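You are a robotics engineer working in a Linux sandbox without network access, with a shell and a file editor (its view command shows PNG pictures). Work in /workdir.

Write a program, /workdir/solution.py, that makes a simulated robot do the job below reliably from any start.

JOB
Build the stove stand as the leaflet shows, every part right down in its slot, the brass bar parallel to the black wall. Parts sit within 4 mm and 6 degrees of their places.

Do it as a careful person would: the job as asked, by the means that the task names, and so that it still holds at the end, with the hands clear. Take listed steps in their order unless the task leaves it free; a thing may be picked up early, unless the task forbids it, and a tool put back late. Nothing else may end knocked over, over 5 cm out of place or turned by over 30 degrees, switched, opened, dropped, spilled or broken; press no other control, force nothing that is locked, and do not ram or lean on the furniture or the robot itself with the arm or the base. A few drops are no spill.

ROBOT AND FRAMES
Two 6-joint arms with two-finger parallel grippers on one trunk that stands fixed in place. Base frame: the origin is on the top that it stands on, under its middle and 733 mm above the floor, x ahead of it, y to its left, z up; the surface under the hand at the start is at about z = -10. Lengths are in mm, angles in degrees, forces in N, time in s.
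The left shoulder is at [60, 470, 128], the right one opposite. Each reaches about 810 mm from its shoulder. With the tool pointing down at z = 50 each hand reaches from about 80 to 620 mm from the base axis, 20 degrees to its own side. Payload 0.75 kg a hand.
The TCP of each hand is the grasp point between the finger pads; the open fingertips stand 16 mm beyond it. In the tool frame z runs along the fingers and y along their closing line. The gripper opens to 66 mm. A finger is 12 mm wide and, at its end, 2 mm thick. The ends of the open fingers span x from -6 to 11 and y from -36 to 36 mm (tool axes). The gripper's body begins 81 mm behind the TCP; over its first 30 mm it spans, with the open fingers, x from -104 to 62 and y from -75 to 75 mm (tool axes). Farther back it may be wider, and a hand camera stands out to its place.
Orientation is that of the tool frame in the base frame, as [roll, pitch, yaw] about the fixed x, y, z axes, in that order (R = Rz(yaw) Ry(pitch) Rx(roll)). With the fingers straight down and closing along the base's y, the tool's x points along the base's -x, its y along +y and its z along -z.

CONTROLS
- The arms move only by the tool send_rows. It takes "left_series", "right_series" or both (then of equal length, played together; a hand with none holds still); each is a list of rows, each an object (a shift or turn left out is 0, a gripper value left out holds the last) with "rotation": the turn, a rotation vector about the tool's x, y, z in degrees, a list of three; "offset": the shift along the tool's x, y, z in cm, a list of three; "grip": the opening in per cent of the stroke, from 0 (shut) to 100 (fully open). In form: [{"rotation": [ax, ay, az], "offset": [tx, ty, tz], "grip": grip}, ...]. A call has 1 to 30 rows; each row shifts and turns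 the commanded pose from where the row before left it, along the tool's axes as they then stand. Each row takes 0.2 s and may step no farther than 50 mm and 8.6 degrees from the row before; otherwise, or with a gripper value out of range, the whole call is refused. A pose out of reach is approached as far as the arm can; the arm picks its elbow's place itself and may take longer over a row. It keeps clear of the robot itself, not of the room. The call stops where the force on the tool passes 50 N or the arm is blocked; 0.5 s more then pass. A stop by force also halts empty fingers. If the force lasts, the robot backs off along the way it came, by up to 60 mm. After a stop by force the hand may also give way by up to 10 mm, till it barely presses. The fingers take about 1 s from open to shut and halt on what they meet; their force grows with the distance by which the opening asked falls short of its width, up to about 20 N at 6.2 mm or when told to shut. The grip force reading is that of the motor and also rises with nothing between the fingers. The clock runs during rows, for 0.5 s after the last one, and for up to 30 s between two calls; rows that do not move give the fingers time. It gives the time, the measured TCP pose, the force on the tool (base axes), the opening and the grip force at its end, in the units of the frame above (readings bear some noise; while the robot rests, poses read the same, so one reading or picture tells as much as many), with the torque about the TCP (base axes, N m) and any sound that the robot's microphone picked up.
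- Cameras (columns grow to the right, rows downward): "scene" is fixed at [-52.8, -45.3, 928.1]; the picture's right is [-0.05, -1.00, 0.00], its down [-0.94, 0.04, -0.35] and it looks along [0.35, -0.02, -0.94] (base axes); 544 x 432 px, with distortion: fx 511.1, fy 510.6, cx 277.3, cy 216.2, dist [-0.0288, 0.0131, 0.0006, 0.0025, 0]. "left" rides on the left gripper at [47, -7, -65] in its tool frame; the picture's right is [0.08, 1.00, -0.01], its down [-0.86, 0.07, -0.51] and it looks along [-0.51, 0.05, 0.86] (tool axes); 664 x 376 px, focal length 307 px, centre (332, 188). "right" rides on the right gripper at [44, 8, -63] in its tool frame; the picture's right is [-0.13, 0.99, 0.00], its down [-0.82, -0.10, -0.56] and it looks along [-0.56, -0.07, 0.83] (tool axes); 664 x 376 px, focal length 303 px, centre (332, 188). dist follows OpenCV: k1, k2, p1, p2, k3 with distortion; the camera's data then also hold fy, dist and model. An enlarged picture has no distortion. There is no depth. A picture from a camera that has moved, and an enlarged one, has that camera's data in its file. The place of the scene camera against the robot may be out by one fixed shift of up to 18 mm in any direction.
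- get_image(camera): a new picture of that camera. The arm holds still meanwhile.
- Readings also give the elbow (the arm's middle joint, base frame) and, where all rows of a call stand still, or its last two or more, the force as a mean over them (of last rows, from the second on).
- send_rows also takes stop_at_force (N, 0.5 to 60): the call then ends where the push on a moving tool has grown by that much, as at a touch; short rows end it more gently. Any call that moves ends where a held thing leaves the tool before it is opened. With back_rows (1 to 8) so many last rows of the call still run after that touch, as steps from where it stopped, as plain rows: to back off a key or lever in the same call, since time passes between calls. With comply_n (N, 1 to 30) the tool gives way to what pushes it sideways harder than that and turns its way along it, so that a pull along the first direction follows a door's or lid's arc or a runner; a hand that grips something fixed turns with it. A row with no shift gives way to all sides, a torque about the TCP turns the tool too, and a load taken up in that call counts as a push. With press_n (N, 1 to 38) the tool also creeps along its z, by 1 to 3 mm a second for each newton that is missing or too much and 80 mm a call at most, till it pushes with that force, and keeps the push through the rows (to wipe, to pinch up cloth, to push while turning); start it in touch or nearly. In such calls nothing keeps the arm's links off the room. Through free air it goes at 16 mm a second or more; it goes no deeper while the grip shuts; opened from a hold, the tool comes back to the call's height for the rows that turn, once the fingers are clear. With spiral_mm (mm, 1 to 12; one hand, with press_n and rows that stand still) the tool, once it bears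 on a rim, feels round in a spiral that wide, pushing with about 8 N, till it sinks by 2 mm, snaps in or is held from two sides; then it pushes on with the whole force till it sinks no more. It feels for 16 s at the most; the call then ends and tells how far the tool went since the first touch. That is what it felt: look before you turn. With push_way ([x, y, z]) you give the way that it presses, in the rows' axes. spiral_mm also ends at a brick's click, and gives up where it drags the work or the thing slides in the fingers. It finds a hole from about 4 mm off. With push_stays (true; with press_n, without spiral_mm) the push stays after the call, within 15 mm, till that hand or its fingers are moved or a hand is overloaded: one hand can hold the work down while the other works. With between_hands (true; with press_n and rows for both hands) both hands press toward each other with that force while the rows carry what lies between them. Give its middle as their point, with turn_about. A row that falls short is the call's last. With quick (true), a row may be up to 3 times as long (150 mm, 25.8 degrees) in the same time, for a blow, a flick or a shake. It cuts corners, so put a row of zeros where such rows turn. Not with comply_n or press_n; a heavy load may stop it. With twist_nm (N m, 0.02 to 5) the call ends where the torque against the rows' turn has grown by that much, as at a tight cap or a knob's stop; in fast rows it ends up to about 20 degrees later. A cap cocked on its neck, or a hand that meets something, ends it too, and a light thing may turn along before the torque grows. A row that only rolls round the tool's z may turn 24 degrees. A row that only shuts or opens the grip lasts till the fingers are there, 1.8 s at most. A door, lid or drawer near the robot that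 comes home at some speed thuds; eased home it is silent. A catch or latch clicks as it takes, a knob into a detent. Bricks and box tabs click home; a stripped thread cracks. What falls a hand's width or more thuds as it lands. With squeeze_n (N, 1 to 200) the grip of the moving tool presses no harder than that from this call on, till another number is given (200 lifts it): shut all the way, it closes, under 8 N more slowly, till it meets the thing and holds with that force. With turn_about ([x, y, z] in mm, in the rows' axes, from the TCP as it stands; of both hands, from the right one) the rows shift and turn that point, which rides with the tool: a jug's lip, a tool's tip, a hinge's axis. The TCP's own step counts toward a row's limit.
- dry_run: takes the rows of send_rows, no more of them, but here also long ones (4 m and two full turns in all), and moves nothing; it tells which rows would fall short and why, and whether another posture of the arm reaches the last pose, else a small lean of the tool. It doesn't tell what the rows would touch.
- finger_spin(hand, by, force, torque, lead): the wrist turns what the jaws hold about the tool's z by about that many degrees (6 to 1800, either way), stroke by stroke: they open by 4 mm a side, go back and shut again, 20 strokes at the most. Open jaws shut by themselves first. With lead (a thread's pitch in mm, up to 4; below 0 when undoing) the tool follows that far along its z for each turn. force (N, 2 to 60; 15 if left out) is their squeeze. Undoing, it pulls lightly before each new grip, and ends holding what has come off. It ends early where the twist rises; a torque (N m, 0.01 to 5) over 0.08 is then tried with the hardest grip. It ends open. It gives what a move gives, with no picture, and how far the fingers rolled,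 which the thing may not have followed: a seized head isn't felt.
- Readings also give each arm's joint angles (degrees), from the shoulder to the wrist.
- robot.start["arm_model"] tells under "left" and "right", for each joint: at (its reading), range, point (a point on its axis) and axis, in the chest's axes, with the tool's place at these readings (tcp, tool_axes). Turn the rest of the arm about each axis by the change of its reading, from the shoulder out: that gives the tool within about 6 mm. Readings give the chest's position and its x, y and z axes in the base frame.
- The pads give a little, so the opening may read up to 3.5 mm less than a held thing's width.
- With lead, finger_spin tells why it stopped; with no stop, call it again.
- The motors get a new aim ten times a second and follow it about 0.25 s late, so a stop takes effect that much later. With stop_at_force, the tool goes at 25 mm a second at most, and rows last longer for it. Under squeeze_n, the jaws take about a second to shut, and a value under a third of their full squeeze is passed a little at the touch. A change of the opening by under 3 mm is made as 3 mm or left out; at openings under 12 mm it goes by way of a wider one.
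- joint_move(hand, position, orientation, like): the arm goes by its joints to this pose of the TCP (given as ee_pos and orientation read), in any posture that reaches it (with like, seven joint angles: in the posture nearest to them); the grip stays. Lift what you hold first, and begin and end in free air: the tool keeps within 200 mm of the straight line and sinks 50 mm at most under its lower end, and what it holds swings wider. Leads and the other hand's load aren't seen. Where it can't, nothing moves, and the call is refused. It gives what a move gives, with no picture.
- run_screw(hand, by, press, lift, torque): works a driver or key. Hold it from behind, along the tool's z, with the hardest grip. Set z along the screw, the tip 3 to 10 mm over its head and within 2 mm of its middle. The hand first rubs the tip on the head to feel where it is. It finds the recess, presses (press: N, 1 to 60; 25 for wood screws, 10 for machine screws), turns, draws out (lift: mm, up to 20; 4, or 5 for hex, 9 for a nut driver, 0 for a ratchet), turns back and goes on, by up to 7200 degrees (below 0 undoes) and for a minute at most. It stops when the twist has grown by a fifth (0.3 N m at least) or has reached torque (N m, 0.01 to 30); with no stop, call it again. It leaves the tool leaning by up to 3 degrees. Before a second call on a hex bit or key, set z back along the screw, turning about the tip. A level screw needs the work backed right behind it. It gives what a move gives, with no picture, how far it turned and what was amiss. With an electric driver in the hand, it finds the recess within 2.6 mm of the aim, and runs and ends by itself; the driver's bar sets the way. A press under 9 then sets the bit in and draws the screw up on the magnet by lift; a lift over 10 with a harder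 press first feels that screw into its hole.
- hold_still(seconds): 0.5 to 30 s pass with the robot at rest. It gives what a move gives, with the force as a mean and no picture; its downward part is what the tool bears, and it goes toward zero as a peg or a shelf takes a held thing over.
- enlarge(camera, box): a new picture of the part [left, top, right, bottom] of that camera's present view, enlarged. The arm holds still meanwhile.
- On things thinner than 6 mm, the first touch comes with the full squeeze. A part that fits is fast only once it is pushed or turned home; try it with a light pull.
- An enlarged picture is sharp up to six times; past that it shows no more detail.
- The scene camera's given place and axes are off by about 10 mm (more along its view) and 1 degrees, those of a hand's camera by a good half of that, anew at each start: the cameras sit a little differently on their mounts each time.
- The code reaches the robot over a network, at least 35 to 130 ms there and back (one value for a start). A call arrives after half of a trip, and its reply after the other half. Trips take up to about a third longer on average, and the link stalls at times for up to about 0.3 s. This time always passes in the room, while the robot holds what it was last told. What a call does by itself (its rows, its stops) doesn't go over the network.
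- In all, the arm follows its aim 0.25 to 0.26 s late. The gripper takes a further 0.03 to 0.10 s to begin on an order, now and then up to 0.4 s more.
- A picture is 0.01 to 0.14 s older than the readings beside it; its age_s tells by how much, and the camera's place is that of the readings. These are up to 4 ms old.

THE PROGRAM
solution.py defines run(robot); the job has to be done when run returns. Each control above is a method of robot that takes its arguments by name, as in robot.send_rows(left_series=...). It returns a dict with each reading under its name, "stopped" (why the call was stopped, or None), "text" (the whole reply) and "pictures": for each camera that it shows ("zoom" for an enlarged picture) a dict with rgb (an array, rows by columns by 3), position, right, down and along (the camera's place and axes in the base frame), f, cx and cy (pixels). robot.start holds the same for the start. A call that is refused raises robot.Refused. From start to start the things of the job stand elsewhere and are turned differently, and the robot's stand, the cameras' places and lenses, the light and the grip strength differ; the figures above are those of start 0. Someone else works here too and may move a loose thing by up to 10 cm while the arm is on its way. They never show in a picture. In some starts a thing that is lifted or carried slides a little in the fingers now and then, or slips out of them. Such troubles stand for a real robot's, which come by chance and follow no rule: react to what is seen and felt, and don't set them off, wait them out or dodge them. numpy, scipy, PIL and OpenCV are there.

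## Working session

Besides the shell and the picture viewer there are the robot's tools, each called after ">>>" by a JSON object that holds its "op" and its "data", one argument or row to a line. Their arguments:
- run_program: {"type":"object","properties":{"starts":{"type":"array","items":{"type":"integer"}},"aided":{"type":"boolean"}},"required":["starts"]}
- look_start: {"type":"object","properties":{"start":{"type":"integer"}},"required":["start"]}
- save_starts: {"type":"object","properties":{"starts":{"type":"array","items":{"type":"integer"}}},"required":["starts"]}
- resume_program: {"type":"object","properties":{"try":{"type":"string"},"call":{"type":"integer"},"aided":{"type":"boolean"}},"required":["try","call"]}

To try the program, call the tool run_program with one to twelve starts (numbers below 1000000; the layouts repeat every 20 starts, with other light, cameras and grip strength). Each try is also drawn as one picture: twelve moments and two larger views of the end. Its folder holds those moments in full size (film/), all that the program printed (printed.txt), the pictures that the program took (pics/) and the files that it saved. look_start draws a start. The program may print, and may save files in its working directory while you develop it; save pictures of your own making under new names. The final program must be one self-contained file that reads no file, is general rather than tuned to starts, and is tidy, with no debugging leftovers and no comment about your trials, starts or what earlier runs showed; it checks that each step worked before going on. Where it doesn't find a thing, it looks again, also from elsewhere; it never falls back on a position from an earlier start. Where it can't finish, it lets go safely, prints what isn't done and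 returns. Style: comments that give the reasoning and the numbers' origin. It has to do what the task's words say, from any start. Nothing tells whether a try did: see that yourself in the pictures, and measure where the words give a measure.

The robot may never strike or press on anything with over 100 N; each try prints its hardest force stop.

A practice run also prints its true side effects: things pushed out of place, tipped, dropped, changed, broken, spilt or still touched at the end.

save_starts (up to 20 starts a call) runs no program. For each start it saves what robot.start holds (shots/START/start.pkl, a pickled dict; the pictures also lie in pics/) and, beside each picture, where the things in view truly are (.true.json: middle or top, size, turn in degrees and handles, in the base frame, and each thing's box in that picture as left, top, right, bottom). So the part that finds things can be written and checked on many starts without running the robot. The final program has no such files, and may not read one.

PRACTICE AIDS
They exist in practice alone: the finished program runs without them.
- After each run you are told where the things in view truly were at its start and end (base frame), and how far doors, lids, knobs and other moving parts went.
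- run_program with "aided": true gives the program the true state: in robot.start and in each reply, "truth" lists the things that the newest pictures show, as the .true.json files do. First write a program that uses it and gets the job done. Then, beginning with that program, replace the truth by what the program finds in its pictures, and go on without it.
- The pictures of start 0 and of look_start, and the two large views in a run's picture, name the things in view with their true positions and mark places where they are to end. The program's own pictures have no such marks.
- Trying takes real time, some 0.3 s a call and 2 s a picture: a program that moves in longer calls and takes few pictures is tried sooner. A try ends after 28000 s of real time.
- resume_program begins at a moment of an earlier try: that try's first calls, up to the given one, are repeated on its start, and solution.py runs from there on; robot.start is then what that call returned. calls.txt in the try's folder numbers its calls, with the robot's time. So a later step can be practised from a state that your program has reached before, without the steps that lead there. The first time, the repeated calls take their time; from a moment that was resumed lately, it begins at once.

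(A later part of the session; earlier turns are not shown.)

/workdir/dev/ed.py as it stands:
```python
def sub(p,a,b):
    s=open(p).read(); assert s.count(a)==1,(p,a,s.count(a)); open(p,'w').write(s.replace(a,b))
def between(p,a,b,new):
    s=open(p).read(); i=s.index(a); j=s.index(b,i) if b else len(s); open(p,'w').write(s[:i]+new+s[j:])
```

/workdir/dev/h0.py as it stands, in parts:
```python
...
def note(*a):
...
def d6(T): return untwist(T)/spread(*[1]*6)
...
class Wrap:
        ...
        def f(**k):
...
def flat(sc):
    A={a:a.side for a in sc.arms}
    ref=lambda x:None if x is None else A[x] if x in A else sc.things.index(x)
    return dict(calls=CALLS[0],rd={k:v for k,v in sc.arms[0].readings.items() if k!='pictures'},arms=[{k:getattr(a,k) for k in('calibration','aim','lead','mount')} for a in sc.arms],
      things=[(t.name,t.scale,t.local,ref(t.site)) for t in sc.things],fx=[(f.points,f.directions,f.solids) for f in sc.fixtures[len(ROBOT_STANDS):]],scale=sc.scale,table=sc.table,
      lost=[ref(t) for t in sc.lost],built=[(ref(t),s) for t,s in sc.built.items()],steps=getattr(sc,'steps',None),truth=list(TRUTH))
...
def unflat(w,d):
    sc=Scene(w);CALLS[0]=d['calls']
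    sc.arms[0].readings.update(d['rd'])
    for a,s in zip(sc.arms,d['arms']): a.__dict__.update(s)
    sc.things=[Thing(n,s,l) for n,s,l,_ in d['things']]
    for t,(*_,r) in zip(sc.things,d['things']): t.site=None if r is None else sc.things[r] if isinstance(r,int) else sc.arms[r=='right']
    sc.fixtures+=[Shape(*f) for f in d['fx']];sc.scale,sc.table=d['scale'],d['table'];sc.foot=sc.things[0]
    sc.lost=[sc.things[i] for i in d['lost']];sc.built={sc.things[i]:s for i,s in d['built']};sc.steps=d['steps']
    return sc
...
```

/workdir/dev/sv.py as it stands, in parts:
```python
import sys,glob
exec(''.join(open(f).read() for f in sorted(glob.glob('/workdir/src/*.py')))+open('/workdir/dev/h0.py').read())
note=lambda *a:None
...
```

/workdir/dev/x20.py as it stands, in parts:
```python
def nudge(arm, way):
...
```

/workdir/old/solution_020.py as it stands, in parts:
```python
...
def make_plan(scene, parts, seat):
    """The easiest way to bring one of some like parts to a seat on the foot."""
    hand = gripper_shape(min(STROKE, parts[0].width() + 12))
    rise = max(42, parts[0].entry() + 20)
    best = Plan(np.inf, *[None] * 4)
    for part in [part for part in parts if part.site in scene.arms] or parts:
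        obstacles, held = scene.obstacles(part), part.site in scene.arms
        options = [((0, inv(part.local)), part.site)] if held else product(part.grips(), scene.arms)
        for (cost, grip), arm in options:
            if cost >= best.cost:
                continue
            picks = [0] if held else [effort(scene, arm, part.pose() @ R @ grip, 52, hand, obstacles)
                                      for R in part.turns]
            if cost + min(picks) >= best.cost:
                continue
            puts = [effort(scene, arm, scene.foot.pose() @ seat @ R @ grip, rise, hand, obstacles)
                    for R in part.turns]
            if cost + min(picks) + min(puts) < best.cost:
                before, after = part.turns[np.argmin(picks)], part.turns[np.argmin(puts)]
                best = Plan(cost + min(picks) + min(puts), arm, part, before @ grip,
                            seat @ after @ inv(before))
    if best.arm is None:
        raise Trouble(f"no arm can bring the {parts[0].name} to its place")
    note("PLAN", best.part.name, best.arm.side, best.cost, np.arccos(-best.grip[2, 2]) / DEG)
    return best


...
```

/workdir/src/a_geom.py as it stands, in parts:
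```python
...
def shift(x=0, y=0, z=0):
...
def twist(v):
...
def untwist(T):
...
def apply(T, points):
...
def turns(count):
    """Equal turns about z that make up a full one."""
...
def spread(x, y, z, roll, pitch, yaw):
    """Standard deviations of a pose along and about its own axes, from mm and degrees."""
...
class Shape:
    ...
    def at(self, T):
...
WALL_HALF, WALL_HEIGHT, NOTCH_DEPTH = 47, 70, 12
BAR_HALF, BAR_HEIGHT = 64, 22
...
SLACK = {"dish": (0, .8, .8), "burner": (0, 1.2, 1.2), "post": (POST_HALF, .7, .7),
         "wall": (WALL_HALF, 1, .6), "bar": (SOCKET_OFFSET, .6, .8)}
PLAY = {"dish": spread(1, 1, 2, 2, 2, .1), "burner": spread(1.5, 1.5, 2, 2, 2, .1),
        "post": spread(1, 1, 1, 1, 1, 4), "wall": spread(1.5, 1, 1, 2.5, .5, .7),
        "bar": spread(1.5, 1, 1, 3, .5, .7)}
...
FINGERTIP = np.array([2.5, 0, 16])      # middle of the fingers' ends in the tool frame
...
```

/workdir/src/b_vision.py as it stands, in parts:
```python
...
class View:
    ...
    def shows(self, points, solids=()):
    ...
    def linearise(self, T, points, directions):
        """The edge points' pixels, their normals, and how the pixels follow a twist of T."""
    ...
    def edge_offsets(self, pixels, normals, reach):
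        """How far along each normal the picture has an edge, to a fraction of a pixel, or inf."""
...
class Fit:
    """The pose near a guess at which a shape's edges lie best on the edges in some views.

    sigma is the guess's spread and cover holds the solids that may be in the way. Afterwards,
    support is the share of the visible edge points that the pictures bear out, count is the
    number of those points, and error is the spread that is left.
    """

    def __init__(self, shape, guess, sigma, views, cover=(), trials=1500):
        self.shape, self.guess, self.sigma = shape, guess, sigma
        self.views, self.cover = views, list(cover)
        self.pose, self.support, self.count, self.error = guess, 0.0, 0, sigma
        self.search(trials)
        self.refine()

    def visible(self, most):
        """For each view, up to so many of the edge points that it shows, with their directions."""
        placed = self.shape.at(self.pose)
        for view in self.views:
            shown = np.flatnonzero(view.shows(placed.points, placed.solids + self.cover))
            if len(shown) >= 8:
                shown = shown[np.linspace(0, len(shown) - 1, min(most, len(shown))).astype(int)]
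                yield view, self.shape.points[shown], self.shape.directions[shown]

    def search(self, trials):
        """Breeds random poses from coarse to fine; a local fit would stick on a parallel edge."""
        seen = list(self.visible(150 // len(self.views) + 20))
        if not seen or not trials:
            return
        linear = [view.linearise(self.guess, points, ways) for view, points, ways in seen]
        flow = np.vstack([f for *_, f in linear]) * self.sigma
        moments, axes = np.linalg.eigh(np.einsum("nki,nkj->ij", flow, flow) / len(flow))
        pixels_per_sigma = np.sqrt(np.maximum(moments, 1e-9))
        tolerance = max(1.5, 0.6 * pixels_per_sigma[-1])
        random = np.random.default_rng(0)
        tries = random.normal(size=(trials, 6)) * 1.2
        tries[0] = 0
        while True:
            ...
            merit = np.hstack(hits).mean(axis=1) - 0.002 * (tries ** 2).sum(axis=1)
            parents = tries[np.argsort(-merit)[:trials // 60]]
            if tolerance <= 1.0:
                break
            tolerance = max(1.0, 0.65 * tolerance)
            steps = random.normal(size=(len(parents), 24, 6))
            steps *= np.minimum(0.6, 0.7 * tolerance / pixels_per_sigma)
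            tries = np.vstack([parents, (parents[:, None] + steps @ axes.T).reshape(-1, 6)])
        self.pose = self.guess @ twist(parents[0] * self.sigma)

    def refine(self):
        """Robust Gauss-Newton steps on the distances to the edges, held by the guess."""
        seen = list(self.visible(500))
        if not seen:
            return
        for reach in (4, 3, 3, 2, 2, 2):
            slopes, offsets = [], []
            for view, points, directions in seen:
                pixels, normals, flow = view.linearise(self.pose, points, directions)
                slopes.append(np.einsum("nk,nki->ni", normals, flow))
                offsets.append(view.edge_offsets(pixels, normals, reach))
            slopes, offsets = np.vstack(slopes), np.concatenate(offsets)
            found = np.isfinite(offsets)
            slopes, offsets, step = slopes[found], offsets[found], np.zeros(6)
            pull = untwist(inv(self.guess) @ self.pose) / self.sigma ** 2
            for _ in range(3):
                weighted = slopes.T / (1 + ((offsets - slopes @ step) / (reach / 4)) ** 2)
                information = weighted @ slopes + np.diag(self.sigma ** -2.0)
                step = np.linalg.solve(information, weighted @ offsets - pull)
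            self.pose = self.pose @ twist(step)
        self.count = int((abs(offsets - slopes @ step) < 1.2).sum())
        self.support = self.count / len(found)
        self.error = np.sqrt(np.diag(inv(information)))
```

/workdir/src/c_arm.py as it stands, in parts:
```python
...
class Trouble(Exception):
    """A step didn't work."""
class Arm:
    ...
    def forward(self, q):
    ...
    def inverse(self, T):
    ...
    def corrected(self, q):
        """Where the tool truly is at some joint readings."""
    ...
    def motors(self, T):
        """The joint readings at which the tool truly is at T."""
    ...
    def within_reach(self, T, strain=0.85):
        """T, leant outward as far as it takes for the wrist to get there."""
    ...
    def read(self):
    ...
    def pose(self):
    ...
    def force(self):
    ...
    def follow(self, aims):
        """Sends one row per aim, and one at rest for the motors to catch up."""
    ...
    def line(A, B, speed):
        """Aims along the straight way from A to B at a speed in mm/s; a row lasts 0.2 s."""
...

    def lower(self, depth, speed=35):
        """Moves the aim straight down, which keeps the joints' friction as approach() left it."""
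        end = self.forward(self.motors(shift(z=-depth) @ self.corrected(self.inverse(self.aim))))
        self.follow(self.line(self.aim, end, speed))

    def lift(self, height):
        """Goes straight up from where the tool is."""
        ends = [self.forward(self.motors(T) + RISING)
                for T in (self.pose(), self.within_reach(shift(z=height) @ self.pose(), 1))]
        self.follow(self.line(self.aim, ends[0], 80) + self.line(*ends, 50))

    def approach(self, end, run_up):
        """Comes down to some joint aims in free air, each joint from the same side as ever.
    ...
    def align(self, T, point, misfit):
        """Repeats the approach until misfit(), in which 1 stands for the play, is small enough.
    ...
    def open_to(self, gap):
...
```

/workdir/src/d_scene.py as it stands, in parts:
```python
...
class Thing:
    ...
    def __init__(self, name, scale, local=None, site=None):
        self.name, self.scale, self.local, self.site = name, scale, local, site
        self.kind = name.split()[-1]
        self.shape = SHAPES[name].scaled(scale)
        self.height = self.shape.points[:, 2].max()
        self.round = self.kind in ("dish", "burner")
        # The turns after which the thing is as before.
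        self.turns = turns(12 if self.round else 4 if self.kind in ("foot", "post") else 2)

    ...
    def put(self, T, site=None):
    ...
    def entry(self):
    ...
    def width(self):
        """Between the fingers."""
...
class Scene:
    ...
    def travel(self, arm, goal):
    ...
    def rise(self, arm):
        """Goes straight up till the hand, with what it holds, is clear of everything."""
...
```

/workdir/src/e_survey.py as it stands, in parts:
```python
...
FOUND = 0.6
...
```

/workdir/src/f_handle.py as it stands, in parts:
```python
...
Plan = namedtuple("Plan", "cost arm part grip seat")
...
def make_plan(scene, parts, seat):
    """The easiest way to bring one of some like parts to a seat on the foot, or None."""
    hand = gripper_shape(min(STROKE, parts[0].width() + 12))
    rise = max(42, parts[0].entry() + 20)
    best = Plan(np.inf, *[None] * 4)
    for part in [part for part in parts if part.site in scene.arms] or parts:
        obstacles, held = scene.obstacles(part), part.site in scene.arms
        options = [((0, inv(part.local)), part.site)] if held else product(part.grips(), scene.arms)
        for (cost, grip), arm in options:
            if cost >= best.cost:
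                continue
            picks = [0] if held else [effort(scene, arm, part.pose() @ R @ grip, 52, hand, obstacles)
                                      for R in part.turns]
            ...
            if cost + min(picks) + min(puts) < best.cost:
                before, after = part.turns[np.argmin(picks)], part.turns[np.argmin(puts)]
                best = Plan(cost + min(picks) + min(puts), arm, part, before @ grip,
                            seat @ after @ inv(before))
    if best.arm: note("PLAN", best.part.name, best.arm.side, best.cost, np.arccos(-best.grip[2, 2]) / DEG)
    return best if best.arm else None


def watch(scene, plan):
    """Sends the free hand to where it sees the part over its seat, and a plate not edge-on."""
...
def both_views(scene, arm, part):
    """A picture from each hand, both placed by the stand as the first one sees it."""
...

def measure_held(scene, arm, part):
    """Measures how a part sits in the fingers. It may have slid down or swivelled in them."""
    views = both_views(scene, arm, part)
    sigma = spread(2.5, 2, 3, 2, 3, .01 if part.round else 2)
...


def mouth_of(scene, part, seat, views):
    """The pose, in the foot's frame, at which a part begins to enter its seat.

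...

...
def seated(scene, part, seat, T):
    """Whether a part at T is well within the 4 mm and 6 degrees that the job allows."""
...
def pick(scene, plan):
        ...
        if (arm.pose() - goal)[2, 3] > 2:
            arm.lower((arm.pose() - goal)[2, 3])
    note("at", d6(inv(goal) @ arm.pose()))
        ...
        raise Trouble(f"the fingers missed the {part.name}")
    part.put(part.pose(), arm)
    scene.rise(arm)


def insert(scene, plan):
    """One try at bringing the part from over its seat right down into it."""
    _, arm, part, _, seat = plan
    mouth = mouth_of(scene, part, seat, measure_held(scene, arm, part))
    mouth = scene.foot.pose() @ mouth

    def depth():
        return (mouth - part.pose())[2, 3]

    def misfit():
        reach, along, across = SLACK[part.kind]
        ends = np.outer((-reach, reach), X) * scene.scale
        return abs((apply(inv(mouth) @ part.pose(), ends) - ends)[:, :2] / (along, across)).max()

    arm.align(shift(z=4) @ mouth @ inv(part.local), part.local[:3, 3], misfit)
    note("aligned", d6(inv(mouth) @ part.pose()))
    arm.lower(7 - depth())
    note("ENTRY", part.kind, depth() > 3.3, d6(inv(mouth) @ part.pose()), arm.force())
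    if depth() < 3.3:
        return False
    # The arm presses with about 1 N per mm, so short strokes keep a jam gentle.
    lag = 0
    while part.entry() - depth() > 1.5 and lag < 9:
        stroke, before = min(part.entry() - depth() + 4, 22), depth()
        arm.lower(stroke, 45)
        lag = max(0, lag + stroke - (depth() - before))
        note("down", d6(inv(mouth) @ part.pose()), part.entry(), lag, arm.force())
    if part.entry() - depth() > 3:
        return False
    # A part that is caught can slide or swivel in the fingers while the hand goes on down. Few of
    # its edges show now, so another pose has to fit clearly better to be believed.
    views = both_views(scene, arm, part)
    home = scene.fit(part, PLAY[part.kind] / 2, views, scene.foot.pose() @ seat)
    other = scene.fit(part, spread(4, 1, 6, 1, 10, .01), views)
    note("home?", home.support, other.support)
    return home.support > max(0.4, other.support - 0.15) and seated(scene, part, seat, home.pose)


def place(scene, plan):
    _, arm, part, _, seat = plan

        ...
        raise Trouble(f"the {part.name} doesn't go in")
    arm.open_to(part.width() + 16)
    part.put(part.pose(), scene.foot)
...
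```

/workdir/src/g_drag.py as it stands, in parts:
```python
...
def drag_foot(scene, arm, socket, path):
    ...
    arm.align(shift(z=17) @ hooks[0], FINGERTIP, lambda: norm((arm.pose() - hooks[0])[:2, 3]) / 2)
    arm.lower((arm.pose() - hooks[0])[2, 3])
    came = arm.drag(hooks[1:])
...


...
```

```bash
cd /workdir && python3 - <<'EOF'
import sys; sys.path.insert(0,'dev')
from ed import *
p='src/b_vision.py'
between(p,'''    sigma is the guess's spread''','    def visible(','''    sigma is the guess's spread and cover holds the solids that may be in the way. Afterwards,
    support is the share of the visible edge points that the pictures bear out, and count is the
    number of those points. Fits are compared by their merit, which also weighs the guess.
    """

    def __init__(self, shape, guess, sigma, views, cover=(), trials=1500):
        self.shape, self.guess, self.sigma = shape, guess, sigma
        self.views, self.cover = views, list(cover)
        results = [self.refine(T) for T in (guess, self.search(trials))]
        self.merit, self.support, self.count, self.pose = max(results, key=lambda r: r[0])

''')
between(p,'    def visible(','        linear = [','''    def visible(self, T, most):
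        """For each view, up to so many of the edge points that it shows, with their directions."""
        placed = self.shape.at(T)
        for view in self.views:
            shown = np.flatnonzero(view.shows(placed.points, placed.solids + self.cover))
            if len(shown) >= 8:
                shown = shown[np.linspace(0, len(shown) - 1, min(most, len(shown))).astype(int)]
                yield view, self.shape.points[shown], self.shape.directions[shown]

    def search(self, trials):
        """Breeds random poses from coarse to fine; a local fit would stick on a parallel edge."""
        seen = list(self.visible(self.guess, 150 // len(self.views) + 20))
        if not seen:
            return self.guess
''')
sub(p,'        self.pose = self.guess @ twist(parents[0] * self.sigma)','        return self.guess @ twist(parents[0] * self.sigma)')
between(p,'    def refine(','\n\n# ----','''    def refine(self, T):
        """Robust Gauss-Newton steps on the distances to the edges, held by the guess."""
        seen = list(self.visible(T, 500))
        if not seen:
            return 0.0, 0.0, 0, T
        for reach in (4, 3, 3, 2, 2, 2):
            slopes, offsets = [], []
            for view, points, directions in seen:
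                pixels, normals, flow = view.linearise(T, points, directions)
                slopes.append(np.einsum("nk,nki->ni", normals, flow))
                offsets.append(view.edge_offsets(pixels, normals, reach))
            slopes, offsets = np.vstack(slopes), np.concatenate(offsets)
            found = np.isfinite(offsets)
            slopes, offsets, step = slopes[found], offsets[found], np.zeros(6)
            stray = untwist(inv(self.guess) @ T) / self.sigma
            for _ in range(3):
                weighted = slopes.T / (1 + ((offsets - slopes @ step) / (reach / 4)) ** 2)
                information = weighted @ slopes + np.diag(self.sigma ** -2.0)
                step = np.linalg.solve(information, weighted @ offsets - stray / self.sigma)
            T = T @ twist(step)
        count = int((abs(offsets - slopes @ step) < 1.2).sum())
        return count / len(found) - 0.004 * stray @ stray, count / len(found), count, T
''')
p='src/c_arm.py'
between(p,'    def lower(','    def lift(','''    def nudge(self, way, speed=35):
        """Shifts the aim. Straight down, this keeps the joints' friction as approach() left it."""
        end = self.forward(self.motors(pose(way) @ self.corrected(self.inverse(self.aim))))
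        self.follow(self.line(self.aim, end, speed))

''')
sub('src/g_drag.py','arm.lower((arm.pose() - hooks[0])[2, 3])','arm.nudge((hooks[0] - arm.pose())[2, 3] * Z)')
p='src/f_handle.py'
sub(p,'arm.lower((arm.pose() - goal)[2, 3])','arm.nudge((goal - arm.pose())[2, 3] * Z)')
between(p,'def measure_held','def mouth_of','''def between_pads(part, grip):
    """A held part's pose in the tool frame, centred and squared up as the flat pads force it."""
    way = untwist(part.local @ grip)
    return twist(way * (1, 0, 1, 0, 1, 0)) @ inv(grip)


def measure_held(scene, plan):
    """Measures how a part sits in the fingers. It may have slid down or swivelled in them."""
    _, arm, part, grip, _ = plan
    views, guess = both_views(scene, arm, part), arm.pose() @ between_pads(part, grip)
    sigma = spread(2.5, .7, 3, .8, 3, .01 if part.round else .8)
    depth = part.height - apply(inv(part.local), FINGERTIP)[2]
    fits = {slide: scene.fit(part, sigma, views, shift(z=-slide) @ guess)
            for slide in range(-8, max(1, int(depth)), 8)}
    fit = fits[max(fits, key=lambda slide: fits[slide].merit - 0.001 * abs(slide))]
    if fit.support < FOUND:
        fit = scene.fit(part, sigma * (3, 2, 3, 2, 6, 1), views, guess)
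    if fit.support < 0.5:
        raise Trouble(f"the {part.name} doesn't show in the fingers")
    part.put(fit.pose, arm)
    note("grip", part.kind, d6(part.local @ grip), [round(f.support, 2) for f in fits.values()])
    return views


''')
between(p,'def insert(','''    arm.open_to(part.width() + 16)''','''def insert(scene, plan):
    """One try at bringing the part from over its seat right down into it."""
    _, arm, part, _, seat = plan
    # The steel bar meets the brass bar's top before it gets to the notches.
    clear = (BAR_HEIGHT - NOTCH_DEPTH) * scene.scale * (part.name == "steel bar")
    arm.reach(shift(z=part.entry() + clear + 7) @ scene.foot.pose() @ seat @ inv(part.local))
    mouth = mouth_of(scene, part, seat, measure_held(scene, plan))
    mouth, home = scene.foot.pose() @ mouth, scene.foot.pose() @ seat

    def depth():
        return (mouth - part.pose())[2, 3]

    def misfit():
        reach, along, across = SLACK[part.kind]
        ends = np.outer((-reach, reach), X) * scene.scale
        return abs((apply(inv(mouth) @ part.pose(), ends) - ends)[:, :2] / (along, across)).max()

    arm.align(shift(z=clear + 4) @ mouth @ inv(part.local), part.local[:3, 3], misfit)
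    note("aligned", d6(inv(mouth) @ part.pose()))
    arm.nudge((depth() - 7) * Z)
    note("ENTRY", part.kind, depth() > 3.3, d6(inv(mouth) @ part.pose()), arm.force())
    if depth() < 3.3:
        return False
    # All parts slide home by their own weight, and pressing would also pull the hand sideways.
    # The arm presses with about 1 N per mm, so short strokes keep a jam gentle.
    lag = 0
    while part.entry() - depth() > 2 and lag < 9:
        stroke, before = min(part.entry() - depth(), 22), depth()
        arm.nudge(-stroke * Z, 45)
        lag = max(0, lag + stroke - (depth() - before))
        note("down", d6(inv(mouth) @ part.pose()), part.entry(), lag, arm.force())
    if part.entry() - depth() > 3:
        return False
    for _ in range(3):      # nothing but the hand centres a bar along its notches
        if part.kind == "bar" and norm((home - part.pose())[:2, 3]) > 1.5:
            arm.nudge((home - part.pose())[:3, 3] * (1, 1, 0), 20)
            note("centre", d6(inv(home) @ part.pose()), arm.force())
    # A part that is caught can slide or swivel in the fingers while the hand goes on down. Few of
    # its edges show now, so another pose has to fit clearly better to be believed.
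    views = both_views(scene, arm, part)
    fit = scene.fit(part, PLAY[part.kind] / 2, views, home)
    other = scene.fit(part, spread(4, 1, 6, 1, 10, .01), views)
    note("home?", fit.support, other.support)
    return fit.support > max(0.4, other.support - 0.15) and seated(scene, part, seat, fit.pose)


def place(scene, plan):
    _, arm, part, _, seat = plan
    # The first look is from high enough for a part that has slid down in the fingers.
    over = shift(z=part.entry() + 32) @ scene.foot.pose() @ seat @ inv(part.local)
    scene.travel(arm, arm.within_reach(over, 1))
    watch(scene, plan)
    measure_held(scene, plan)
    for _ in range(6):
        if insert(scene, plan):
            break
        scene.rise(arm)
    else:
        raise Trouble(f"the {part.name} doesn't go in")
''')
# the part's own frame is re-labelled so that its y is the closing line
between(p,'''                before, after = part.turns''','''    if best.arm: note''','''                best = Plan(cost + min(picks) + min(puts), arm, part, grip,
                            seat @ part.turns[np.argmin(puts)])
                relabel = part.turns[np.argmin(picks)]
''')
sub(p,'''    return best if best.arm else None''','''    if best.arm is None:
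        return None
    best.part.local = best.part.local @ relabel       # the same pose, with y as the closing line
    return best''')
sub(p,'''options = [((0, inv(part.local)), part.site)] if held else''','''options = [((0, inv(between_pads(part))), part.site)] if held else''')
sub(p,'''def between_pads(part, grip):''','''def between_pads(part):''')
sub(p,'''    way = untwist(part.local @ grip)
    return twist(way * (1, 0, 1, 0, 1, 0)) @ inv(grip)''','''    return twist(untwist(part.local @ part.grip) * (1, 0, 1, 0, 1, 0)) @ inv(part.grip)''')
sub(p,'between_pads(part, grip)\n','between_pads(part)\n')
sub(p,'d6(part.local @ grip)','d6(part.local @ part.grip)')
sub(p,'''def measure_held(scene, plan):
    """Measures how a part sits in the fingers. It may have slid down or swivelled in them."""
    _, arm, part, grip, _ = plan
''','''def measure_held(scene, arm, part):
    """Measures how a part sits in the fingers. It may have slid down or swivelled in them."""
''')
s=open(p).read().replace('measure_held(scene, plan)','measure_held(scene, arm, part)');open(p,'w').write(s)
sub(p,'''    part.put(part.pose(), arm)
    scene.rise(arm)''','''    part.put(part.pose(), arm)
    part.grip = grip
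    scene.rise(arm)''')
sub('src/d_scene.py','''        self.kind = name.split()[-1]
''','''        self.grip = None        # the tool's pose in the thing's frame, as it was last taken
        self.kind = name.split()[-1]
''')
p='dev/h0.py'
sub(p,'things=[(t.name,t.scale,t.local,ref(t.site)) for t in sc.things],','things=[(t.name,t.scale,t.local,ref(t.site)) for t in sc.things],grips=[t.grip for t in sc.things],')
sub(p,"    sc.fixtures+=","    for t,g in zip(sc.things,d.get('grips',[])): t.grip=g\n    sc.fixtures+=")
EOF
grep -n "\.error\|\.lower(" src/*.py; ./mk.sh dev/h0.py; awk -F'[][]' '$2>=148 && $2<=161' runs/021_start72/log.txt | cut -c1-150; sed -n '155,160p' runs/021_start72/calls.txt | cut -c1-250
```

```text
src/b_vision.py:189:        self.error = np.sqrt(np.diag(inv(information)))
src/f_handle.py:193:            arm.lower((arm.pose() - goal)[2, 3])
src/f_handle.py:221:    arm.lower(7 - depth())
src/f_handle.py:229:        arm.lower(stroke, 45)
src/g_drag.py:70:    arm.lower((arm.pose() - hooks[0])[2, 3])
1837 solution.py
[148]     foot [-0.67 -0.5   0.72  0.48  0.37  0.1 ] sup 0.87 291
[148]     post [ 0.31 -0.03  0.15 -0.04  0.8   0.22] sup 0.79 492
[148] seated? post [0.91 0.   0.14] [-0.04  0.8   0.22]
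[148] CHECKPOINT 3 253.3
[148] PLAN post left 0.21 8.0
[149] route left 0 21.55 30
[150] watch 2.05 1.92
[152]     post holder [-0.31  0.34  0.12  0.69  0.26 -0.07] sup 0.74 129
[153]     post [-0.1  -0.04 -1.53 -0.63  0.23  5.7 ] sup 0.76 170
[156] at [ 0.04 -0.24 -0.4   0.07 -0.27 -0.01]
[157] shut [-0.22 -0.82  0.05  0.19 -0.38  0.1 ] 16.2 16.72
[158] REPLY 270.3 stopped in row 7 (left hand): the held thing left the tool; the commanded pose is now the measured one []
[159] TROUBLE stopped in row 7 (left hand): the held thing left the tool
[161] CHECKPOINT 3 273.2
[161] DROPPED post [224.98 249.41  37.14]
155 264.5 s send_rows
156 266.5 s send_rows
157 267.6 s send_rows
158 270.3 s send_rows
159 271.1 s joint_move
160 272.3 s send_rowsTraceback (most recent call last):
  File "<stdin>", line 32, in <module>
  File "/workdir/dev/ed.py", line 4, in between
    s=open(p).read(); i=s.index(a); j=s.index(b,i) if b else len(s); open(p,'w').write(s[:i]+new+s[j:])
                                      ~~~~~~~^^^^^
ValueError: substring not found
```

```bash
cd /workdir && python3 - <<'EOF'
import sys; sys.path.insert(0,'dev')
from ed import *
p='src/b_vision.py'
between(p,'    def refine(',None,'''    def refine(self, T):
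        """Robust Gauss-Newton steps on the distances to the edges, held by the guess."""
        seen = list(self.visible(T, 500))
        if not seen:
            return 0.0, 0.0, 0, T
        for reach in (4, 3, 3, 2, 2, 2):
            slopes, offsets = [], []
            for view, points, directions in seen:
                pixels, normals, flow = view.linearise(T, points, directions)
                slopes.append(np.einsum("nk,nki->ni", normals, flow))
                offsets.append(view.edge_offsets(pixels, normals, reach))
            slopes, offsets = np.vstack(slopes), np.concatenate(offsets)
            found = np.isfinite(offsets)
            slopes, offsets, step = slopes[found], offsets[found], np.zeros(6)
            stray = untwist(inv(self.guess) @ T) / self.sigma
            for _ in range(3):
                weighted = slopes.T / (1 + ((offsets - slopes @ step) / (reach / 4)) ** 2)
                information = weighted @ slopes + np.diag(self.sigma ** -2.0)
                step = np.linalg.solve(information, weighted @ offsets - stray / self.sigma)
            T = T @ twist(step)
        count = int((abs(offsets - slopes @ step) < 1.2).sum())
        return count / len(found) - 0.004 * stray @ stray, count / len(found), count, T
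''')
p='src/c_arm.py'
between(p,'    def lower(','    def lift(','''    def nudge(self, way, speed=35):
        """Shifts the aim. Straight down, this keeps the joints' friction as approach() left it."""
        end = self.forward(self.motors(pose(way) @ self.corrected(self.inverse(self.aim))))
        self.follow(self.line(self.aim, end, speed))

''')
sub('src/g_drag.py','arm.lower((arm.pose() - hooks[0])[2, 3])','arm.nudge((hooks[0] - arm.pose())[2, 3] * Z)')
p='src/f_handle.py'
sub(p,'arm.lower((arm.pose() - goal)[2, 3])','arm.nudge((goal - arm.pose())[2, 3] * Z)')
between(p,'def measure_held','def mouth_of','''def between_pads(part):
    """A held part's pose in the tool frame, centred and squared up as the flat pads force it."""
    return twist(untwist(part.local @ part.grip) * (1, 0, 1, 0, 1, 0)) @ inv(part.grip)


def measure_held(scene, arm, part):
    """Measures how a part sits in the fingers. It may have slid down or swivelled in them."""
    views, guess = both_views(scene, arm, part), arm.pose() @ between_pads(part)
    sigma = spread(2.5, .7, 3, .8, 3, .01 if part.round else .8)
    depth = part.height - apply(inv(part.local), FINGERTIP)[2]
    fits = {slide: scene.fit(part, sigma, views, shift(z=-slide) @ guess)
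            for slide in range(-8, max(1, int(depth)), 8)}
    fit = fits[max(fits, key=lambda slide: fits[slide].merit - 0.001 * abs(slide))]
    if fit.support < FOUND:
        fit = scene.fit(part, sigma * (3, 2, 3, 2, 6, 1), views, guess)
    if fit.support < 0.5:
        raise Trouble(f"the {part.name} doesn't show in the fingers")
    part.put(fit.pose, arm)
    note("grip", part.kind, d6(part.local @ part.grip), [round(f.support, 2) for f in fits.values()])
    return views


''')
between(p,'def insert(','''    arm.open_to(part.width() + 16)''','''def insert(scene, plan):
    """One try at bringing the part from over its seat right down into it."""
    _, arm, part, _, seat = plan
    # The steel bar meets the brass bar's top before it gets to the notches.
    clear = (BAR_HEIGHT - NOTCH_DEPTH) * scene.scale * (part.name == "steel bar")
    arm.reach(shift(z=part.entry() + clear + 7) @ scene.foot.pose() @ seat @ inv(part.local))
    mouth = mouth_of(scene, part, seat, measure_held(scene, arm, part))
    mouth, home = scene.foot.pose() @ mouth, scene.foot.pose() @ seat

    def depth():
        return (mouth - part.pose())[2, 3]

    def misfit():
        reach, along, across = SLACK[part.kind]
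        ends = np.outer((-reach, reach), X) * scene.scale
        return abs((apply(inv(mouth) @ part.pose(), ends) - ends)[:, :2] / (along, across)).max()

    arm.align(shift(z=clear + 4) @ mouth @ inv(part.local), part.local[:3, 3], misfit)
    note("aligned", d6(inv(mouth) @ part.pose()))
    arm.nudge((depth() - 7) * Z)
    note("ENTRY", part.kind, depth() > 3.3, d6(inv(mouth) @ part.pose()), arm.force())
    if depth() < 3.3:
        return False
    # All parts slide home by their own weight, and pressing would also pull the hand sideways.
    # The arm presses with about 1 N per mm, so short strokes keep a jam gentle.
    lag = 0
    while part.entry() - depth() > 2 and lag < 9:
        stroke, before = min(part.entry() - depth(), 22), depth()
        arm.nudge(-stroke * Z, 45)
        lag = max(0, lag + stroke - (depth() - before))
        note("down", d6(inv(mouth) @ part.pose()), part.entry(), lag, arm.force())
    if part.entry() - depth() > 3:
        return False
    for _ in range(3):      # nothing but the hand centres a bar along its notches
        if part.kind == "bar" and norm((home - part.pose())[:2, 3]) > 1.5:
            arm.nudge((home - part.pose())[:3, 3] * (1, 1, 0), 20)
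            note("centre", d6(inv(home) @ part.pose()), arm.force())
    # A part that is caught can slide or swivel in the fingers while the hand goes on down. Few of
    # its edges show now, so another pose has to fit clearly better to be believed.
    views = both_views(scene, arm, part)
    fit = scene.fit(part, PLAY[part.kind] / 2, views, home)
    other = scene.fit(part, spread(4, 1, 6, 1, 10, .01), views)
    note("home?", fit.support, other.support)
    return fit.support > max(0.4, other.support - 0.15) and seated(scene, part, seat, fit.pose)


def place(scene, plan):
    _, arm, part, _, seat = plan
    # The first look is from high enough for a part that has slid down in the fingers.
    over = shift(z=part.entry() + 32) @ scene.foot.pose() @ seat @ inv(part.local)
    scene.travel(arm, arm.within_reach(over, 1))
    watch(scene, plan)
    measure_held(scene, arm, part)
    for _ in range(6):
        if insert(scene, plan):
            break
        scene.rise(arm)
    else:
        raise Trouble(f"the {part.name} doesn't go in")
''')
between(p,'''                before, after = part.turns''','''    if best.arm: note''','''                best = Plan(cost + min(picks) + min(puts), arm, part, grip,
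                            seat @ part.turns[np.argmin(puts)])
                relabel = part.turns[np.argmin(picks)]
''')
sub(p,'''    return best if best.arm else None''','''    if best.arm is None:
        return None
    best.part.local = best.part.local @ relabel       # the same pose, with y as the closing line
    return best''')
sub(p,'''    part.put(part.pose(), arm)
    scene.rise(arm)''','''    part.put(part.pose(), arm)
    part.grip = grip
    scene.rise(arm)''')
sub('src/d_scene.py','''        self.kind = name.split()[-1]
''','''        self.grip = None        # the tool's pose in the thing's frame, as it was last taken
        self.kind = name.split()[-1]
''')
p='dev/h0.py'
sub(p,'things=[(t.name,t.scale,t.local,ref(t.site)) for t in sc.things],','things=[(t.name,t.scale,t.local,ref(t.site)) for t in sc.things],grips=[t.grip for t in sc.things],')
sub(p,"    sc.fixtures+=","    for t,g in zip(sc.things,d.get('grips',[])): t.grip=g\n    sc.fixtures+=")
EOF
grep -n "\.error\|\.lower(" src/*.py; ./mk.sh dev/h0.py
```

```text
1851 solution.py
```

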